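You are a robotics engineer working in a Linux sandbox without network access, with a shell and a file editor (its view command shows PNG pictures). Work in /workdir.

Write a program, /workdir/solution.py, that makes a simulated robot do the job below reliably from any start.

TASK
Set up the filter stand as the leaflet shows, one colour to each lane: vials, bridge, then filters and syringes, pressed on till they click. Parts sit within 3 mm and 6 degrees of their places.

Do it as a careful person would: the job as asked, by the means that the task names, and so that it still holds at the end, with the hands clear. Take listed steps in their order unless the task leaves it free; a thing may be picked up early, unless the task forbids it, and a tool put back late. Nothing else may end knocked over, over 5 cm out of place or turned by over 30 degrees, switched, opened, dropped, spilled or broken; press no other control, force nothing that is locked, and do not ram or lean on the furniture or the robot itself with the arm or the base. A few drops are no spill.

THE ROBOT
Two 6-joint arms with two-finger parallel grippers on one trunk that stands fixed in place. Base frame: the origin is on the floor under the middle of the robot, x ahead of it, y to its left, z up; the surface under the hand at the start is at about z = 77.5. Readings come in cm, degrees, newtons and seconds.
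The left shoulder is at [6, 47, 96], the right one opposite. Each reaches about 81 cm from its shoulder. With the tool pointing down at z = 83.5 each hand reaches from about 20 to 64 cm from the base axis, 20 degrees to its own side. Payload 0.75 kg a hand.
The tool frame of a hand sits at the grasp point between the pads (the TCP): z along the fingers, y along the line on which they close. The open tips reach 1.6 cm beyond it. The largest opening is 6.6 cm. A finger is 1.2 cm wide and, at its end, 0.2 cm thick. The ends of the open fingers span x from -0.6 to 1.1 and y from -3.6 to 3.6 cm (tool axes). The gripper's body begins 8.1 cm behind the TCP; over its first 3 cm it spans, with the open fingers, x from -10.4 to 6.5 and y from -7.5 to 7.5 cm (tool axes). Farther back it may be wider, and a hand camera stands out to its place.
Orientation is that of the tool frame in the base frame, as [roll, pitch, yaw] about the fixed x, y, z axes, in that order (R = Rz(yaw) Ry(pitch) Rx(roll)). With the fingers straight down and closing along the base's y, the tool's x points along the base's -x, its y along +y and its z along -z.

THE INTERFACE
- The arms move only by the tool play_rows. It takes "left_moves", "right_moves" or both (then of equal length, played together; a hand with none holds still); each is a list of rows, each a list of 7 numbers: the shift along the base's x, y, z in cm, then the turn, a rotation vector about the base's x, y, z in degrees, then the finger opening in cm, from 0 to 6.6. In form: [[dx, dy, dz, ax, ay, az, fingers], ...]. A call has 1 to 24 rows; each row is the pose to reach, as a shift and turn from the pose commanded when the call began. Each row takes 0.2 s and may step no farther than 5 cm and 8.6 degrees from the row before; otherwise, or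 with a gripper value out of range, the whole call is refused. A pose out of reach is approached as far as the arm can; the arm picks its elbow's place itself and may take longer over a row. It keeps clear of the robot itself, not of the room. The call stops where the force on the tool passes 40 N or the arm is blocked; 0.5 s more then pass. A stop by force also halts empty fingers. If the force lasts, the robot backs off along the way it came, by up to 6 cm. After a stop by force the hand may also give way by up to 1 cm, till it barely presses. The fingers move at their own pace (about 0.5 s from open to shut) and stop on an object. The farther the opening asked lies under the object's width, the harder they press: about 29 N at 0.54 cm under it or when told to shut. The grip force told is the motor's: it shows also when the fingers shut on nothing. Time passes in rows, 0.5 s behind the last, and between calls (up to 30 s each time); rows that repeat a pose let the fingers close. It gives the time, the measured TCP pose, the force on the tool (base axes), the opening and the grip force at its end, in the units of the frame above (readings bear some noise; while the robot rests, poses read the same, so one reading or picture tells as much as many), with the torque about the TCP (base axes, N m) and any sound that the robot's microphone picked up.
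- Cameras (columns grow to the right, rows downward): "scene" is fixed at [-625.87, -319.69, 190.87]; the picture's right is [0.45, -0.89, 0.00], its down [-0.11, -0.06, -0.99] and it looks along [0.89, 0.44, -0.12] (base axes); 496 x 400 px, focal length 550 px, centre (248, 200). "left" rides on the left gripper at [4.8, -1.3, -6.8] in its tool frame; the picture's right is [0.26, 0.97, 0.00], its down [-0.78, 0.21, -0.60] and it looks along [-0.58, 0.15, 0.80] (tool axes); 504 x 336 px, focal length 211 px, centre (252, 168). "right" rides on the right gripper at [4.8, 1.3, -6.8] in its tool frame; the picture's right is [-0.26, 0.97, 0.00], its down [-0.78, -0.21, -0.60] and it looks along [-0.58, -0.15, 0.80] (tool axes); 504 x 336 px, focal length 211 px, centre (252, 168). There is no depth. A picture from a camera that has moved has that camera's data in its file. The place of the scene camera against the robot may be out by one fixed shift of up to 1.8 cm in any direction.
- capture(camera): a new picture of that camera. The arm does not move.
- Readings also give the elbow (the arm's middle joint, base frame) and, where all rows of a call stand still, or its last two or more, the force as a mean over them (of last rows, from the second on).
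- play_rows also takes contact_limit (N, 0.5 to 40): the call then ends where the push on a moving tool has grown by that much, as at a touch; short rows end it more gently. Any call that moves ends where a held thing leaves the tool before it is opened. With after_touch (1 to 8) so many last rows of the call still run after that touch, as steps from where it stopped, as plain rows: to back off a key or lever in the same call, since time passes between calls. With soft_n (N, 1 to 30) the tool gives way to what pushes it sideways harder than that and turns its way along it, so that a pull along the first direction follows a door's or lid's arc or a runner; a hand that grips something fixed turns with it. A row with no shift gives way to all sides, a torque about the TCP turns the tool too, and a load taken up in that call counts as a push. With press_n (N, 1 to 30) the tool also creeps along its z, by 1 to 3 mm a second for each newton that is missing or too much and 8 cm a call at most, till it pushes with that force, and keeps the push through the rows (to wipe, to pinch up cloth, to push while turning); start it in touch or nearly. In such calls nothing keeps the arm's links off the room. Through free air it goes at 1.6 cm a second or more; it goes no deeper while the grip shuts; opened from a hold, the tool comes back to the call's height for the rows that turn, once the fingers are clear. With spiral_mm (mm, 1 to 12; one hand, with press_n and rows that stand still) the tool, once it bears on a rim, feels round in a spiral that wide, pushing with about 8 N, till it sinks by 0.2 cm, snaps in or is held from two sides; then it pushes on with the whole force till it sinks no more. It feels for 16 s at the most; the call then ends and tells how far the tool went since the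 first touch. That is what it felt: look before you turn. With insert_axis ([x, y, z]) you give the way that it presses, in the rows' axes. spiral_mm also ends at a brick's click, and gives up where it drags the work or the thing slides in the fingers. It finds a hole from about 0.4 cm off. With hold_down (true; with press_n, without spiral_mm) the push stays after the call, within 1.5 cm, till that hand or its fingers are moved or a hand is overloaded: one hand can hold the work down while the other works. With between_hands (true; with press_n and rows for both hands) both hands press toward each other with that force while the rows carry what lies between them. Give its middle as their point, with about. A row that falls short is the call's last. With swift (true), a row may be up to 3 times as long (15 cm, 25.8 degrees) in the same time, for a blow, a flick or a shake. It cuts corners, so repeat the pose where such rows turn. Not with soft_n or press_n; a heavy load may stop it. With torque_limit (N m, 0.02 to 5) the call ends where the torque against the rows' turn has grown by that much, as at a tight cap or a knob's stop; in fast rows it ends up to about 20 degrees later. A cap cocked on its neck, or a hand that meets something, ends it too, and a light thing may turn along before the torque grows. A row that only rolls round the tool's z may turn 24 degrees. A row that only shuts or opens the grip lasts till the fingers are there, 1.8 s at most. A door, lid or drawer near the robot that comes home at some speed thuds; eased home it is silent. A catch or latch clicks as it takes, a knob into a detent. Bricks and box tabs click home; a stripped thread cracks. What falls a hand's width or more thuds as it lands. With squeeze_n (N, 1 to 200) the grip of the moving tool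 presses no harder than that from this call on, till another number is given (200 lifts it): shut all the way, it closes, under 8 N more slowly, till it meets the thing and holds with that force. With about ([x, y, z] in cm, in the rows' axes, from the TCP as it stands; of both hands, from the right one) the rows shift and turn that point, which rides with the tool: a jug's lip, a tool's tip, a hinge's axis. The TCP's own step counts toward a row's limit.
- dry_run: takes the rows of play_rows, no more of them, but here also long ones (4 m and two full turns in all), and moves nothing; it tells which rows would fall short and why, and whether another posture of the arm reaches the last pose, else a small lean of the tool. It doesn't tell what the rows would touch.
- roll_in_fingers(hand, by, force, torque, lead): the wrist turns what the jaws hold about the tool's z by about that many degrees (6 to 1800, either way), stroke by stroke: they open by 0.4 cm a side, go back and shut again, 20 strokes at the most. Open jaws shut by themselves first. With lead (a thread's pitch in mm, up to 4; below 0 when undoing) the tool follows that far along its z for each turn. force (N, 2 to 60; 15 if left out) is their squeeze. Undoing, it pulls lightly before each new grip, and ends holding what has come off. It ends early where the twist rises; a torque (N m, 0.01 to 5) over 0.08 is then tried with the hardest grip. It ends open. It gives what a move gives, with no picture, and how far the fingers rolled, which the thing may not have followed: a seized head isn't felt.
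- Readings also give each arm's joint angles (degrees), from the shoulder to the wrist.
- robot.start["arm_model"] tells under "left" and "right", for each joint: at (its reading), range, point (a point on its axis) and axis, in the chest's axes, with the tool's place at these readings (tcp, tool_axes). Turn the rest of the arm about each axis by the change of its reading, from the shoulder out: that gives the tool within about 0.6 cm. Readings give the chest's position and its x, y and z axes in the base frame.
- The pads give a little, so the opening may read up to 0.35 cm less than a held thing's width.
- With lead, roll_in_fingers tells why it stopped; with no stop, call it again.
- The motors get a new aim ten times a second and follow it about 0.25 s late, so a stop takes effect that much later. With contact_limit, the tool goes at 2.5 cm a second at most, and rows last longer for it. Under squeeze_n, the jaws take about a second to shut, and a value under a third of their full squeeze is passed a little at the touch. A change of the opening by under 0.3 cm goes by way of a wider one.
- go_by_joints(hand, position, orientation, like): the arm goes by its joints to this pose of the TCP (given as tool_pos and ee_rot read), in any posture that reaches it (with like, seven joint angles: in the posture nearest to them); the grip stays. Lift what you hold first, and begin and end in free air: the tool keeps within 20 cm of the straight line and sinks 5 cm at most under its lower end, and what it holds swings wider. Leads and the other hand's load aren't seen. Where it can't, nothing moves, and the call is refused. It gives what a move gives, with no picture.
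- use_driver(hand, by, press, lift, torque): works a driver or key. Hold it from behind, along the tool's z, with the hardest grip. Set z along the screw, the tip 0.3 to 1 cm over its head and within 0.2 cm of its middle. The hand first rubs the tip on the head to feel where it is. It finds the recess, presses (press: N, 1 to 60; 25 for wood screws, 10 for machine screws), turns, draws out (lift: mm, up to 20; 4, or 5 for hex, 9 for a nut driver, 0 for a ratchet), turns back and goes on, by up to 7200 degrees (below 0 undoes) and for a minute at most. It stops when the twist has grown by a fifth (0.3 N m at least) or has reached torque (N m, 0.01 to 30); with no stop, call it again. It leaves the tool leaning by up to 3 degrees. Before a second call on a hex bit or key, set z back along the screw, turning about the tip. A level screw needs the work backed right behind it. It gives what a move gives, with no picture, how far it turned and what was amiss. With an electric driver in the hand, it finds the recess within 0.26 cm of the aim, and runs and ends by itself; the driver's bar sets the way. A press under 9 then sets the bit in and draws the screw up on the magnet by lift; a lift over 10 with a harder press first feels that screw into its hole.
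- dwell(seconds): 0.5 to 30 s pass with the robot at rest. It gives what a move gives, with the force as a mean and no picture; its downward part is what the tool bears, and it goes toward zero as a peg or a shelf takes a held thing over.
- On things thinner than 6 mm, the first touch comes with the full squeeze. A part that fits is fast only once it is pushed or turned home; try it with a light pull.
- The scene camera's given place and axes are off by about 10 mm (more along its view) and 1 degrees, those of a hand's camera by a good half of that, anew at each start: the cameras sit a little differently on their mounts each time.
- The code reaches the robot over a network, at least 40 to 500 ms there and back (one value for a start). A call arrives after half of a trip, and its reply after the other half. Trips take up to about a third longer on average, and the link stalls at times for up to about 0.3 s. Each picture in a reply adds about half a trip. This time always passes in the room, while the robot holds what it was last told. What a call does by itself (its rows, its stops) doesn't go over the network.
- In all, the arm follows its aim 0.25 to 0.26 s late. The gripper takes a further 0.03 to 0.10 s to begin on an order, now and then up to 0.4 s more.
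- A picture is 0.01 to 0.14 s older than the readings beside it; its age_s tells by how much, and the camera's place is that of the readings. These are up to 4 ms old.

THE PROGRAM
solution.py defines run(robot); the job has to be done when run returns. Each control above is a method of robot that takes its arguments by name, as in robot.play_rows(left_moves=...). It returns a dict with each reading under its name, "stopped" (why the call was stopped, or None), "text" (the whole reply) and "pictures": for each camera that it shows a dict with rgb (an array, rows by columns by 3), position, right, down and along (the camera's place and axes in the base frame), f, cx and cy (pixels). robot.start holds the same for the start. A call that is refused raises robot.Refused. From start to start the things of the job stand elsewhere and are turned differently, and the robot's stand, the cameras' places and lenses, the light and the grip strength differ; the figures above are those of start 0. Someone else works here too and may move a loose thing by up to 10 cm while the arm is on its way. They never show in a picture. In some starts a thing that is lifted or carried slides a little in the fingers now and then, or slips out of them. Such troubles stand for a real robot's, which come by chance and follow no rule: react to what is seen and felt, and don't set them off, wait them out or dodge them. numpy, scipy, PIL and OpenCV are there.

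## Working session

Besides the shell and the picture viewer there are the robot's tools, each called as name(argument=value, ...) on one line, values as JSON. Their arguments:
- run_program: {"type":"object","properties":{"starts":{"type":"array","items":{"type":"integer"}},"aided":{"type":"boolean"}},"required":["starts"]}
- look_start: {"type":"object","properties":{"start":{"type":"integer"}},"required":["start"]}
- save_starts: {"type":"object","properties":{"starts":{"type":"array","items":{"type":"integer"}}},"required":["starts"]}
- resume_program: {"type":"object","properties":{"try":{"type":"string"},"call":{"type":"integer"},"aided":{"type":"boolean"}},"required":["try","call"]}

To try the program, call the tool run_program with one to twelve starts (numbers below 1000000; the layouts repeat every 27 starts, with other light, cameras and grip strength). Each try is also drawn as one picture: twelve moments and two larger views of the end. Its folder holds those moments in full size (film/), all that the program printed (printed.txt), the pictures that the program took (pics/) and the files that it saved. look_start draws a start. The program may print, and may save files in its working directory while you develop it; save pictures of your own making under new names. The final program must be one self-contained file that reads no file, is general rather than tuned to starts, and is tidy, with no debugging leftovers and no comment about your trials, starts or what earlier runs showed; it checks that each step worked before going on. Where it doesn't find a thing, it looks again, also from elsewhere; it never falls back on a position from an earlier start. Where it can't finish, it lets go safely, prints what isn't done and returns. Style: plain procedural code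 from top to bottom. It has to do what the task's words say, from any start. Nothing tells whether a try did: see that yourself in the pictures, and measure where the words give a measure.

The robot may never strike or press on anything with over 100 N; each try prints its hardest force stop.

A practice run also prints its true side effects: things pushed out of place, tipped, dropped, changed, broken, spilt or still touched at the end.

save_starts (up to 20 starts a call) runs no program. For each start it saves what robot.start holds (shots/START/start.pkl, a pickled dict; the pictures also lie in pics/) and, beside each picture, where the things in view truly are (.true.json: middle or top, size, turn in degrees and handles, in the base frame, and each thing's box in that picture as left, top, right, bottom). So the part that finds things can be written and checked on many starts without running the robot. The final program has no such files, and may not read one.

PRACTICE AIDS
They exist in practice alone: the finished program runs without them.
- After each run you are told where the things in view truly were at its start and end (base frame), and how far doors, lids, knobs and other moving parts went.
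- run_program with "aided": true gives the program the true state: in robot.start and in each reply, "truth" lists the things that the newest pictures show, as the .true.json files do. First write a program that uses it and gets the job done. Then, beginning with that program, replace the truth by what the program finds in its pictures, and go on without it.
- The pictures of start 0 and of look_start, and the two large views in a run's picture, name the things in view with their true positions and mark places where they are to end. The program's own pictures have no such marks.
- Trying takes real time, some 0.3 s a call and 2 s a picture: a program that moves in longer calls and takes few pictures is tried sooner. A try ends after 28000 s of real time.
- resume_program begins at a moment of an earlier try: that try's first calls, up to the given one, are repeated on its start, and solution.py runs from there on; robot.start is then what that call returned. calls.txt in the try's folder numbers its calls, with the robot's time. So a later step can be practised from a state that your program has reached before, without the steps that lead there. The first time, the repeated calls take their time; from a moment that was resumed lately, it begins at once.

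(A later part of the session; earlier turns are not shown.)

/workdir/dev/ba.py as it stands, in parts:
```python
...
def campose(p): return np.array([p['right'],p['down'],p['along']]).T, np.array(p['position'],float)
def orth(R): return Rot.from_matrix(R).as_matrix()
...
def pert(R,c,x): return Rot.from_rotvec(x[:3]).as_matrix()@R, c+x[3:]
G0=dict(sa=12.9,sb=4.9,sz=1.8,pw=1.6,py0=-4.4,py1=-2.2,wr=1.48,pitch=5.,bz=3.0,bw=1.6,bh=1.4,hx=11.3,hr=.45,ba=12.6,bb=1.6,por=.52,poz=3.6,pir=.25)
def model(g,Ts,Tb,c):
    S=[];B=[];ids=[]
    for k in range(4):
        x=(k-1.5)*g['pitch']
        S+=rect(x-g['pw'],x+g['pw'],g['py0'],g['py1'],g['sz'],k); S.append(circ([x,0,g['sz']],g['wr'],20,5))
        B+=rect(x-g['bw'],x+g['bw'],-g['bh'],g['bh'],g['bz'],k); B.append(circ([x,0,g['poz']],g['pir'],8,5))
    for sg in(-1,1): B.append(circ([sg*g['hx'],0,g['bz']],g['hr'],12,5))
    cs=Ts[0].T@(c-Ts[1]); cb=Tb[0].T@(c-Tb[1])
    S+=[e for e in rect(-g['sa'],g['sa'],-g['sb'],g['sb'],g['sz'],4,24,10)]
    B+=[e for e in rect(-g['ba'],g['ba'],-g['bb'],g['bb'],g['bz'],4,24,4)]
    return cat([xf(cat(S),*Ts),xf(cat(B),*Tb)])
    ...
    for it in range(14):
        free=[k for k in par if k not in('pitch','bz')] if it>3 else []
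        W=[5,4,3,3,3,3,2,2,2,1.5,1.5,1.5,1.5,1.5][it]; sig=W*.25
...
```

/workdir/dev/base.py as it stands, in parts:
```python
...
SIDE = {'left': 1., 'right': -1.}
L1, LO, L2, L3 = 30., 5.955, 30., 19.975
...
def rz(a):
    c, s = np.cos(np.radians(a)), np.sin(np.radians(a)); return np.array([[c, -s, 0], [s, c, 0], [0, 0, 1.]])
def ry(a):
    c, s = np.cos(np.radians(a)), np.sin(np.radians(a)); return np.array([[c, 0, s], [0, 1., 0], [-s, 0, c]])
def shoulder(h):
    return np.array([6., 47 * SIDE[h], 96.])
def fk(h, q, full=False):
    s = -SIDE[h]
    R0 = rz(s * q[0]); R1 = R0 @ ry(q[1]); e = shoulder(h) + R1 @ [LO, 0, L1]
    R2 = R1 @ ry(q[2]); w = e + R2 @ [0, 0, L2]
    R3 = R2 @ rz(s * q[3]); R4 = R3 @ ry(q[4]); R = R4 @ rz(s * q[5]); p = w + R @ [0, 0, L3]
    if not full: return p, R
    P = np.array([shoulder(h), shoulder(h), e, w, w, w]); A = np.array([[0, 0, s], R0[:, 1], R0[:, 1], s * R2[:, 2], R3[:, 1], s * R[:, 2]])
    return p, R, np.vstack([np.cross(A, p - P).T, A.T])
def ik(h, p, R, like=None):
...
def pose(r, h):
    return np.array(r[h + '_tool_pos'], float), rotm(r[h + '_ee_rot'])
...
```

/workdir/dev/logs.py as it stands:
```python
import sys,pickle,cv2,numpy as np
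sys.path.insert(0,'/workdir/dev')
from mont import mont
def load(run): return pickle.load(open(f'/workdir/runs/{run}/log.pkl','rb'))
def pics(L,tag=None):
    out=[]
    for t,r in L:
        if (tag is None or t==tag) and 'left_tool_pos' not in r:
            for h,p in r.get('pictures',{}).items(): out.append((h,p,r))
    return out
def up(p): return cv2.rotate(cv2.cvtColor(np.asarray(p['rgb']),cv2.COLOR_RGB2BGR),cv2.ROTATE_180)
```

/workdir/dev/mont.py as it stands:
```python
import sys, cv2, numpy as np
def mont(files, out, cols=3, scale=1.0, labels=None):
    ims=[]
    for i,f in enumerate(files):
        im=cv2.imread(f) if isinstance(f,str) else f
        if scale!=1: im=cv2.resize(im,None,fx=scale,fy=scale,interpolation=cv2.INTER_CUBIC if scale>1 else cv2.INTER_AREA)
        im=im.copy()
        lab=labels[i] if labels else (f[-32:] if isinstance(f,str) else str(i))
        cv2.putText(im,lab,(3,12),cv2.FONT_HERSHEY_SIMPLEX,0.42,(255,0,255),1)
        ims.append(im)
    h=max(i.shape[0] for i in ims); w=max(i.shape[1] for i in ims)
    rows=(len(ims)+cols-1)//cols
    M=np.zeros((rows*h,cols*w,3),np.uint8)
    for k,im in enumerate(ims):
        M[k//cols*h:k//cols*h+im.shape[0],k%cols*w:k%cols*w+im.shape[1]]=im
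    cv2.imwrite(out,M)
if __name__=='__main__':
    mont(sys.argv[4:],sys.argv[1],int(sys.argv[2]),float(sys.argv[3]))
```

View /workdir/view/a.png

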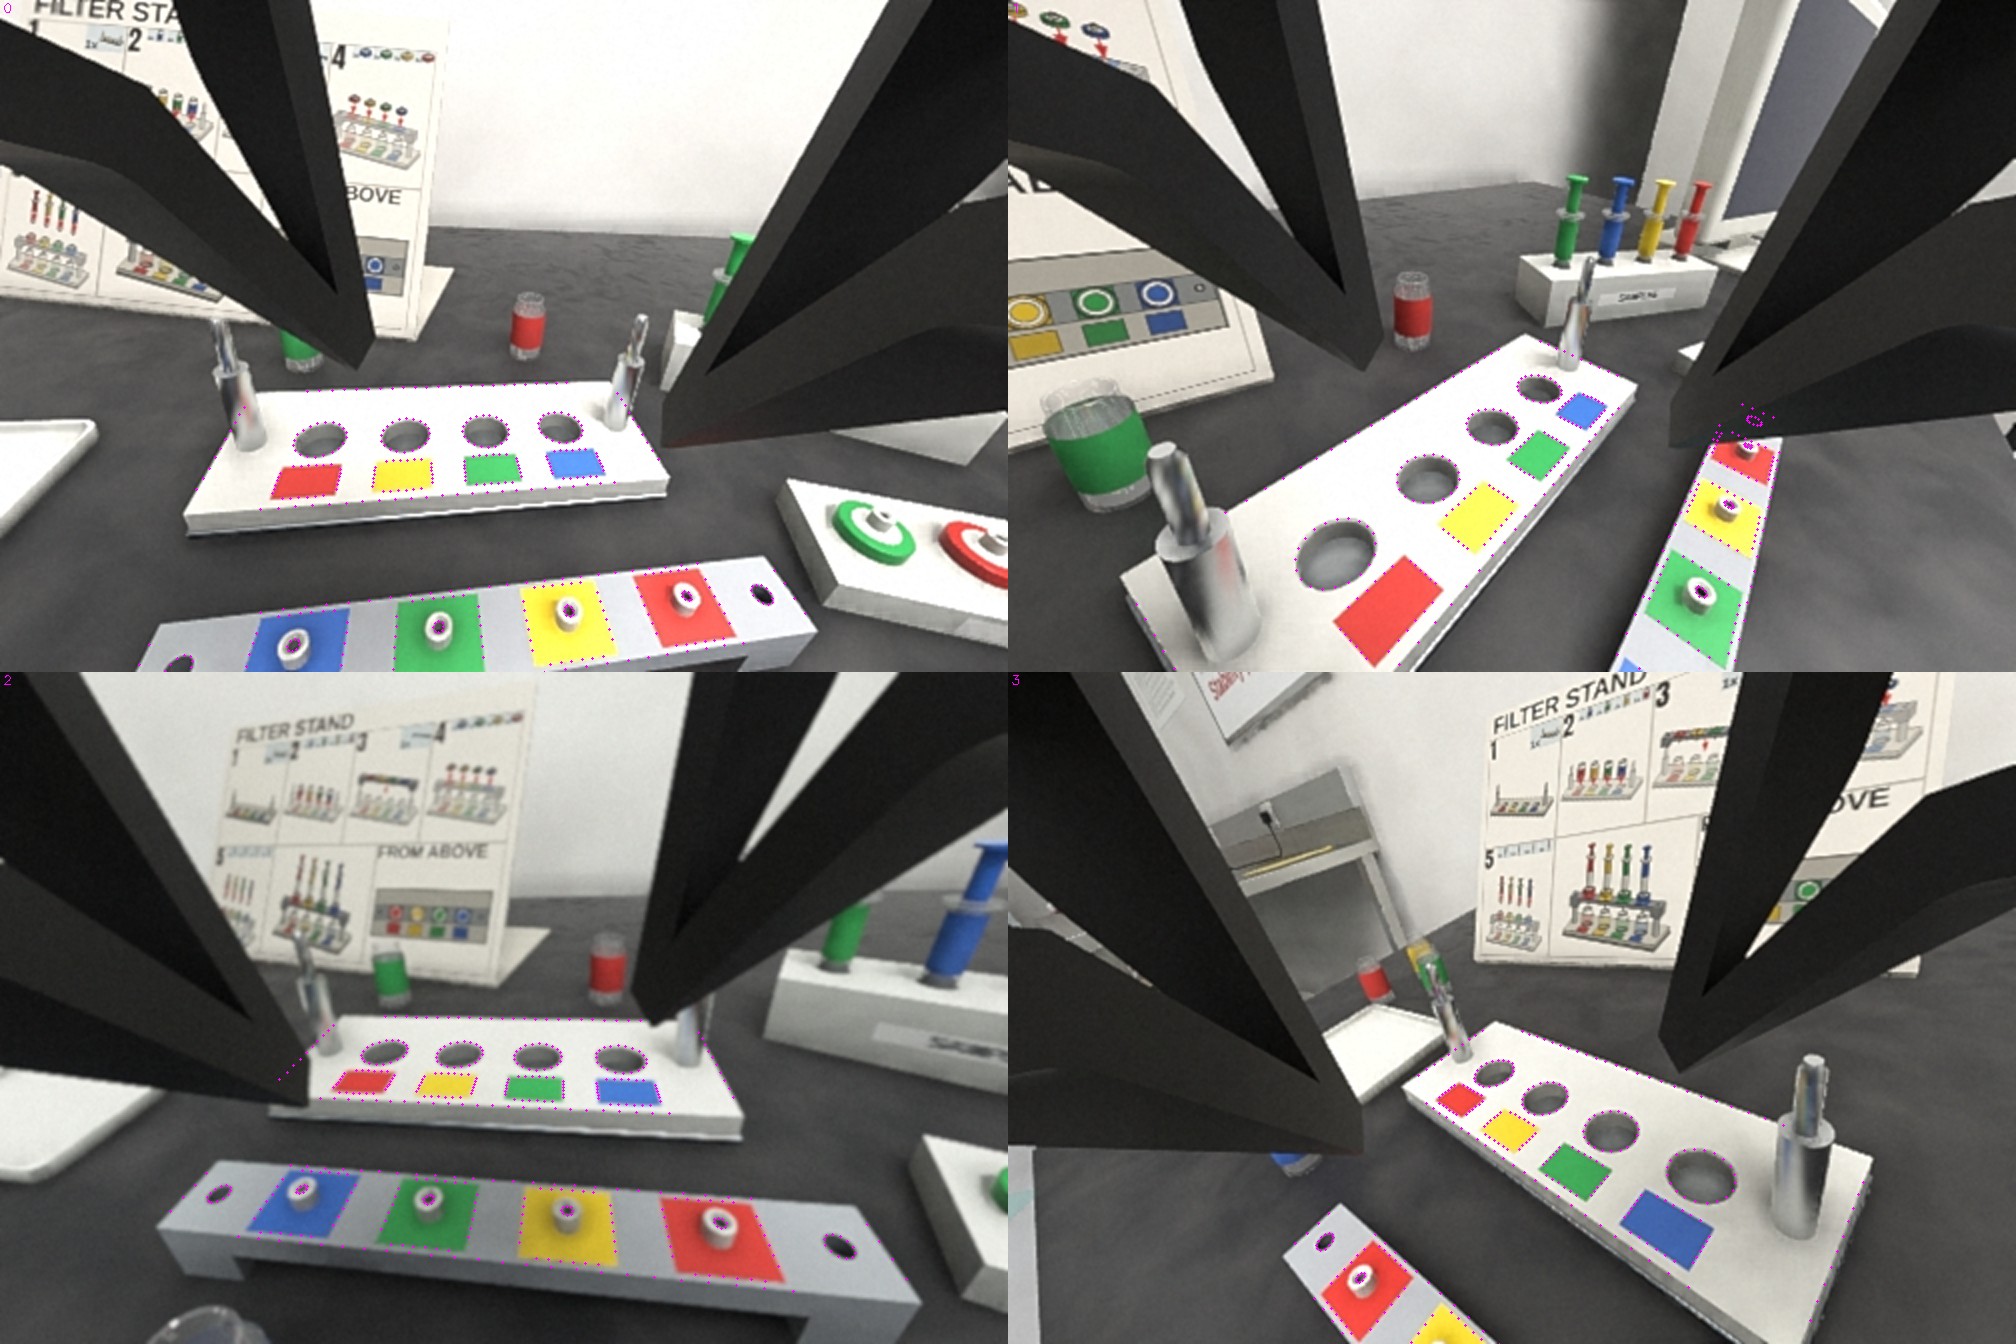

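```bash
cd /workdir; python3 - <<'E'
import re
s=open('dev/ba.py').read()
s=s.replace("free=[k for k in par if k not in('pitch','bz')]","free=[k for k in par if k not in('pitch','bz','por') and 'left' not in k and 'right' not in k]")
s=s.replace("g['py1'],g['sz'],k)","g['py1'],g['sz']+g['spz'],k)").replace("g['bh'],g['bz'],k)","g['bh'],g['bz']+g['bpz'],k)").replace("G0=dict(sa=12.9,sb=4.9,sz=1.8,pw=1.6,py0=-4.4,py1=-2.2","G0=dict(spz=.02,bpz=.02,sa=12.8,sb=4.8,sz=2.0,pw=1.6,py0=-4.3,py1=-2.1").replace("hr=.45","hr=.42").replace("pir=.25","pir=.2")
open('dev/ba.py','w').write(s)
E
python3 dev/ba.py 006_start1 006_start5 | sed -n 14,15p
cat > dev/kfit.py <<'E'
import sys; sys.path.insert(0,'/workdir/dev')
from ba import *
from scipy.optimize import least_squares
V,par=pickle.load(open('/workdir/dev/ba.pkl','rb'))
def mount(h):
    s=SIDE[h]
    return orth(np.array([[.256*s,.967,0],[-.776,.206*s,-.596],[-.577,.153*s,.803]]).T)
for run in sorted(set(v['run'] for v in V)):
  for h in SIDE:
    W=[v for v in V if v['run']==run and v['h']==h and v['rms']<.2]
    M=[(pose(v['last'],h)[1].T@v['R0'],pose(v['last'],h)[1].T@(v['c0']-pose(v['last'],h)[0])) for v in W]
    Rm=Rot.from_matrix([m[0] for m in M]).mean().as_matrix(); tm=np.median([m[1] for m in M],0)
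    st=pickle.load(open(f'/workdir/shots/{run.split("start")[1]}/start.pkl','rb')); p,R=pose(st,h); Rc,c=campose(st['pictures'][h])
    print(run,h,'mount',tm,R.T@(c-p),Rot.from_matrix(Rm).as_rotvec(degrees=True),Rot.from_matrix(R.T@Rc).as_rotvec(degrees=True))
    for v in W:
        R=v['R0']@Rm.T; p=v['c0']-R@tm; v['q']=ik(h,p,R); v['dq']=ik(h,*v['cmd'])-v['q']
    def grav(q):
        p,R,J=fk(h,q,True); w=p-R[:,2]*L3; e=shoulder(h)+rz(-SIDE[h]*q[0])@ry(q[1])@[LO,0,L1]; s=shoulder(h)
        pts=[((s+e)/2,.8,1),((e+w)/2,.75,2),(w+R[:,2]*7,.9,5)]
        P=[s,s,e,w,w,w]; tau=np.zeros(6)
        for c,m,n in pts:
            for i in range(n+1): tau[i]+=J[3:,i]@np.cross(c-P[i],[0,0,-9.81*m/100])
        return tau
    def pred(v,x,mode):
        q=v['q']+x[:6]+mode[0]*x[12:18]*grav(v['q'])+mode[1]*x[18:24]*np.tanh((v['dq']-np.mean([w['dq'] for w in W],0))/.2)
        p,R=fk(h,q)
        p=p+mode[2]*x[24:27]
        return R@Rot.from_rotvec(x[6:9],degrees=True).as_matrix()@Rm,p+R@(tm+x[9:12])
    for mode in((0,0,0),(1,0,0),(1,1,0),(1,1,1)):
        def res(x,raw=False):
            o=[]
            for v in W:
                R,c=pred(v,x,mode); o.append(np.r_[(c-v['c']),Rot.from_matrix(R@v['R'].T).as_rotvec(degrees=True)])
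            if raw: return np.array(o)
            return np.r_[(np.array(o)/[.05,.05,.05,.15,.15,.15]).ravel(),x[:6]/3,x[6:9]/.6,x[9:12]/.5,x[12:18]/[1,1,1,3,3,3],x[18:24]/.5,x[24:]/.5]
        x=least_squares(res,np.zeros(27)).x
        print('  ',mode,'rms',res(x,True).std(0),'off',x[:6],'mr',x[6:9],'mt',x[9:12],'g',x[12:18],'bl',x[18:24],x[24:])
E
python3 dev/kfit.py
```

```text
13 0.11067801713744257
{'spz': 0.082, 'bpz': 0.027, 'sa': 12.86, 'sb': 4.818, 'sz': 1.93, 'pw': 1.571, 'py0': -4.284, 'py1': -2.147, 'wr': 1.463, 'pitch': 5.0, 'bz': 3.0, 'bw': 1.593, 'bh': 1.393, 'hx': 11.304, 'hr': 0.408, 'ba': 12.65, 'bb': 1.625, 'por': 0.52, 'poz': 3.679, 'pir': 0.188, '006_start1bx': 40.9, '006_start1by': -3.363, '006_start1byaw': 90.866, '006_start1leftf': 211.1, '006_start1leftcx': 251.5, '006_start1leftcy': 167.5, '006_start1leftk': 0.0, '006_start1rightf': 211.1, '006_start1rightcx': 251.5, '006_start1rightcy': 167.5, '006_start1rightk': 0.0, '006_start5bx': 32.286, '006_start5by': -7.387, '006_start5byaw': -89.799, '006_start5leftf': 211.1, '006_start5leftcx': 251.5, '006_start5leftcy': 167.5, '006_start5leftk': 0.0, '006_start5rightf': 211.1, '006_start5rightcx': 251.5, '006_start5rightcy': 167.5, '006_start5rightk': 0.0}
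006_start1 left mount [ 4.756 -1.331 -6.836] [ 4.806 -1.289 -6.829] [-31.131 -23.94   72.478] [-31.199 -23.864  72.538]
   (0, 0, 0) rms [0.031 0.058 0.037 0.07  0.058 0.058] off [ 0.886  0.849 -0.74  -2.879  0.215  0.702] mr [ 0.57   0.314 -0.048] mt [-0.24   0.236 -0.003] g [0. 0. 0. 0. 0. 0.] bl [0. 0. 0. 0. 0. 0.] [0. 0. 0.]
   (1, 0, 0) rms [0.029 0.057 0.028 0.071 0.057 0.046] off [ 0.884  1.32   0.134 -2.891  0.173  0.698] mr [ 0.572  0.455 -0.049] mt [-0.2    0.236 -0.042] g [ 0.    -0.048 -0.241 -0.874 -0.43   0.   ] bl [0. 0. 0. 0. 0. 0.] [0. 0. 0.]
   (1, 1, 0) rms [0.03  0.056 0.027 0.074 0.058 0.049] off [ 0.886  1.303 -0.193 -2.859  0.185  0.689] mr [ 0.544  0.409 -0.049] mt [-0.213  0.243 -0.041] g [ 0.    -0.046 -0.153 -0.807 -0.352 -0.   ] bl [-0.006 -0.005 -0.003  0.023 -0.024  0.017] [0. 0. 0.]
   (1, 1, 1) rms [0.021 0.025 0.02  0.061 0.046 0.043] off [ 1.364  0.057 -0.516 -2.853  0.089  1.129] mr [ 0.396  0.225 -0.067] mt [0.033 0.17  0.355] g [-0.     0.014  0.18  -0.04  -0.145  0.   ] bl [ 0.007 -0.014  0.008  0.011  0.01   0.008] [0.672 0.043 0.285]
006_start1 right mount [ 4.775  1.239 -6.788] [ 4.757  1.201 -6.788] [-25.729 -33.345 100.839] [-25.697 -33.256 100.812]
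   (0, 0, 0) rms [0.05  0.063 0.053 0.083 0.086 0.08 ] off [ 0.941  0.496 -0.255 -1.586 -1.285 -1.584] mr [ 0.087  0.234 -0.019] mt [-0.11  -0.401  0.946] g [0. 0. 0. 0. 0. 0.] bl [0. 0. 0. 0. 0. 0.] [0. 0. 0.]
   (1, 0, 0) rms [0.05  0.063 0.033 0.097 0.098 0.06 ] off [ 0.933 -0.029  0.1   -1.561 -1.391 -1.598] mr [ 0.106  0.385 -0.019] mt [-0.072 -0.396  1.002] g [ 0.     0.052 -0.088 -0.785  0.18   0.   ] bl [0. 0. 0. 0. 0. 0.] [0. 0. 0.]
   (1, 1, 0) rms [0.049 0.062 0.027 0.1   0.097 0.059] off [ 0.931  0.088 -0.004 -1.552 -1.436 -1.608] mr [ 0.114  0.425 -0.019] mt [-0.055 -0.396  0.999] g [ 0.     0.04  -0.068 -0.824  0.349  0.   ] bl [ 0.015  0.027  0.007 -0.036  0.011 -0.005] [0. 0. 0.]
   (1, 1, 1) rms [0.033 0.023 0.022 0.059 0.078 0.039] off [ 0.305  0.881  0.034 -1.593 -1.776 -2.164] mr [-0.081  0.287 -0.031] mt [-0.125 -0.497  1.189] g [ 0.    -0.004 -0.067 -0.07   0.174  0.   ] bl [ 0.009  0.017  0.016 -0.015  0.015 -0.006] [-0.671  0.335  0.567]
006_start5 left mount [ 4.696 -1.212 -6.818] [ 4.683 -1.283 -6.824] [-31.179 -24.003  72.445] [-31.217 -23.993  72.395]
   (0, 0, 0) rms [0.033 0.055 0.09  0.063 0.074 0.048] off [ 1.679 -0.333  0.117 -2.668 -2.142 -0.698] mr [ 0.479  0.034 -0.017] mt [-0.155  0.421 -0.178] g [0. 0. 0. 0. 0. 0.] bl [0. 0. 0. 0. 0. 0.] [0. 0. 0.]
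   (1, 0, 0) rms [0.033 0.055 0.059 0.079 0.077 0.056] off [ 1.693 -1.412  0.912 -2.661 -2.183 -0.698] mr [ 0.469  0.138 -0.019] mt [-0.116  0.429 -0.036] g [ 0.     0.113 -0.218 -0.208  0.853  0.   ] bl [0. 0. 0. 0. 0. 0.] [0. 0. 0.]
   (1, 1, 0) rms [0.034 0.054 0.054 0.07  0.076 0.044] off [ 1.699 -1.482  0.526 -2.66  -2.231 -0.701] mr [ 0.46   0.223 -0.02 ] mt [-0.092  0.435  0.009] g [ 0.     0.116 -0.124  0.18   1.154 -0.   ] bl [-0.023  0.004  0.039 -0.108  0.036 -0.02 ] [0. 0. 0.]
   (1, 1, 1) rms [0.025 0.019 0.051 0.064 0.054 0.035] off [ 1.147 -0.241  0.112 -2.695 -2.362 -1.186] mr [ 0.66   0.124 -0.007] mt [-0.294  0.536 -0.044] g [ 0.     0.043 -0.127  0.281  0.997  0.   ] bl [-0.041  0.003  0.028 -0.029  0.02  -0.005] [-0.725 -0.054  0.241]
006_start5 right mount [ 4.727  1.268 -6.772] [ 4.736  1.283 -6.784] [-25.672 -33.41  100.802] [-25.712 -33.383 100.829]
   (0, 0, 0) rms [0.089 0.058 0.097 0.165 0.299 0.057] off [-2.417 -0.268 -0.218  6.43   1.17  -2.28 ] mr [-0.554 -0.521 -0.095] mt [-0.565 -0.118  0.099] g [0. 0. 0. 0. 0. 0.] bl [0. 0. 0. 0. 0. 0.] [0. 0. 0.]
   (1, 0, 0) rms [0.088 0.058 0.075 0.132 0.315 0.065] off [-2.43  -0.891 -1.263  6.481  1.179 -2.308] mr [-0.512 -0.433 -0.095] mt [-0.542 -0.119  0.148] g [-0.     0.075  0.284 -0.439 -0.232  0.   ] bl [0. 0. 0. 0. 0. 0.] [0. 0. 0.]
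   (1, 1, 0) rms [0.09  0.053 0.072 0.128 0.306 0.066] off [-2.433 -1.081 -1.189  6.464  1.177 -2.323] mr [-0.5   -0.388 -0.096] mt [-0.557 -0.122  0.201] g [-0.     0.088  0.28   0.175 -0.22   0.   ] bl [-0.065 -0.015  0.027 -0.138  0.015 -0.058] [0. 0. 0.]
   (1, 1, 1) rms [0.086 0.053 0.073 0.128 0.304 0.067] off [-2.139 -0.464 -1.793  6.469  1.143 -2.048] mr [-0.431 -0.439 -0.096] mt [-0.626 -0.051  0.105] g [-0.     0.05   0.369  0.205 -0.258  0.   ] bl [-0.058 -0.018  0.035 -0.134  0.045 -0.057] [ 0.132 -0.327  0.016]
```

```bash
cd /workdir; python3 - <<'E'
import sys; sys.path.insert(0,'/workdir/dev')
from logs import *
L=load('006_start1')
P=pics(L,'fingers')
print([(h,r['last'][h+'_opening']) for h,p,r in P])
g=lambda im:(255*(im/255.)**.55).astype(np.uint8)
mont([g(up(P[i][1]))[60:250,100:420] for i in (0,2,3,4,5,7)],'view/a.png',2,3)
P=pics(L,'grip')
mont([g(up(P[i][1]))[70:250,210:350] for i in (0,1,2,3,6,7)],'view/b.png',3,4.5)
E
```

```text
[('left', 6.6), ('left', 5.0), ('left', 3.3), ('left', 1.6), ('left', 0.0), ('right', 6.6), ('right', 5.0), ('right', 3.3), ('right', 1.6), ('right', 0.0)]
```

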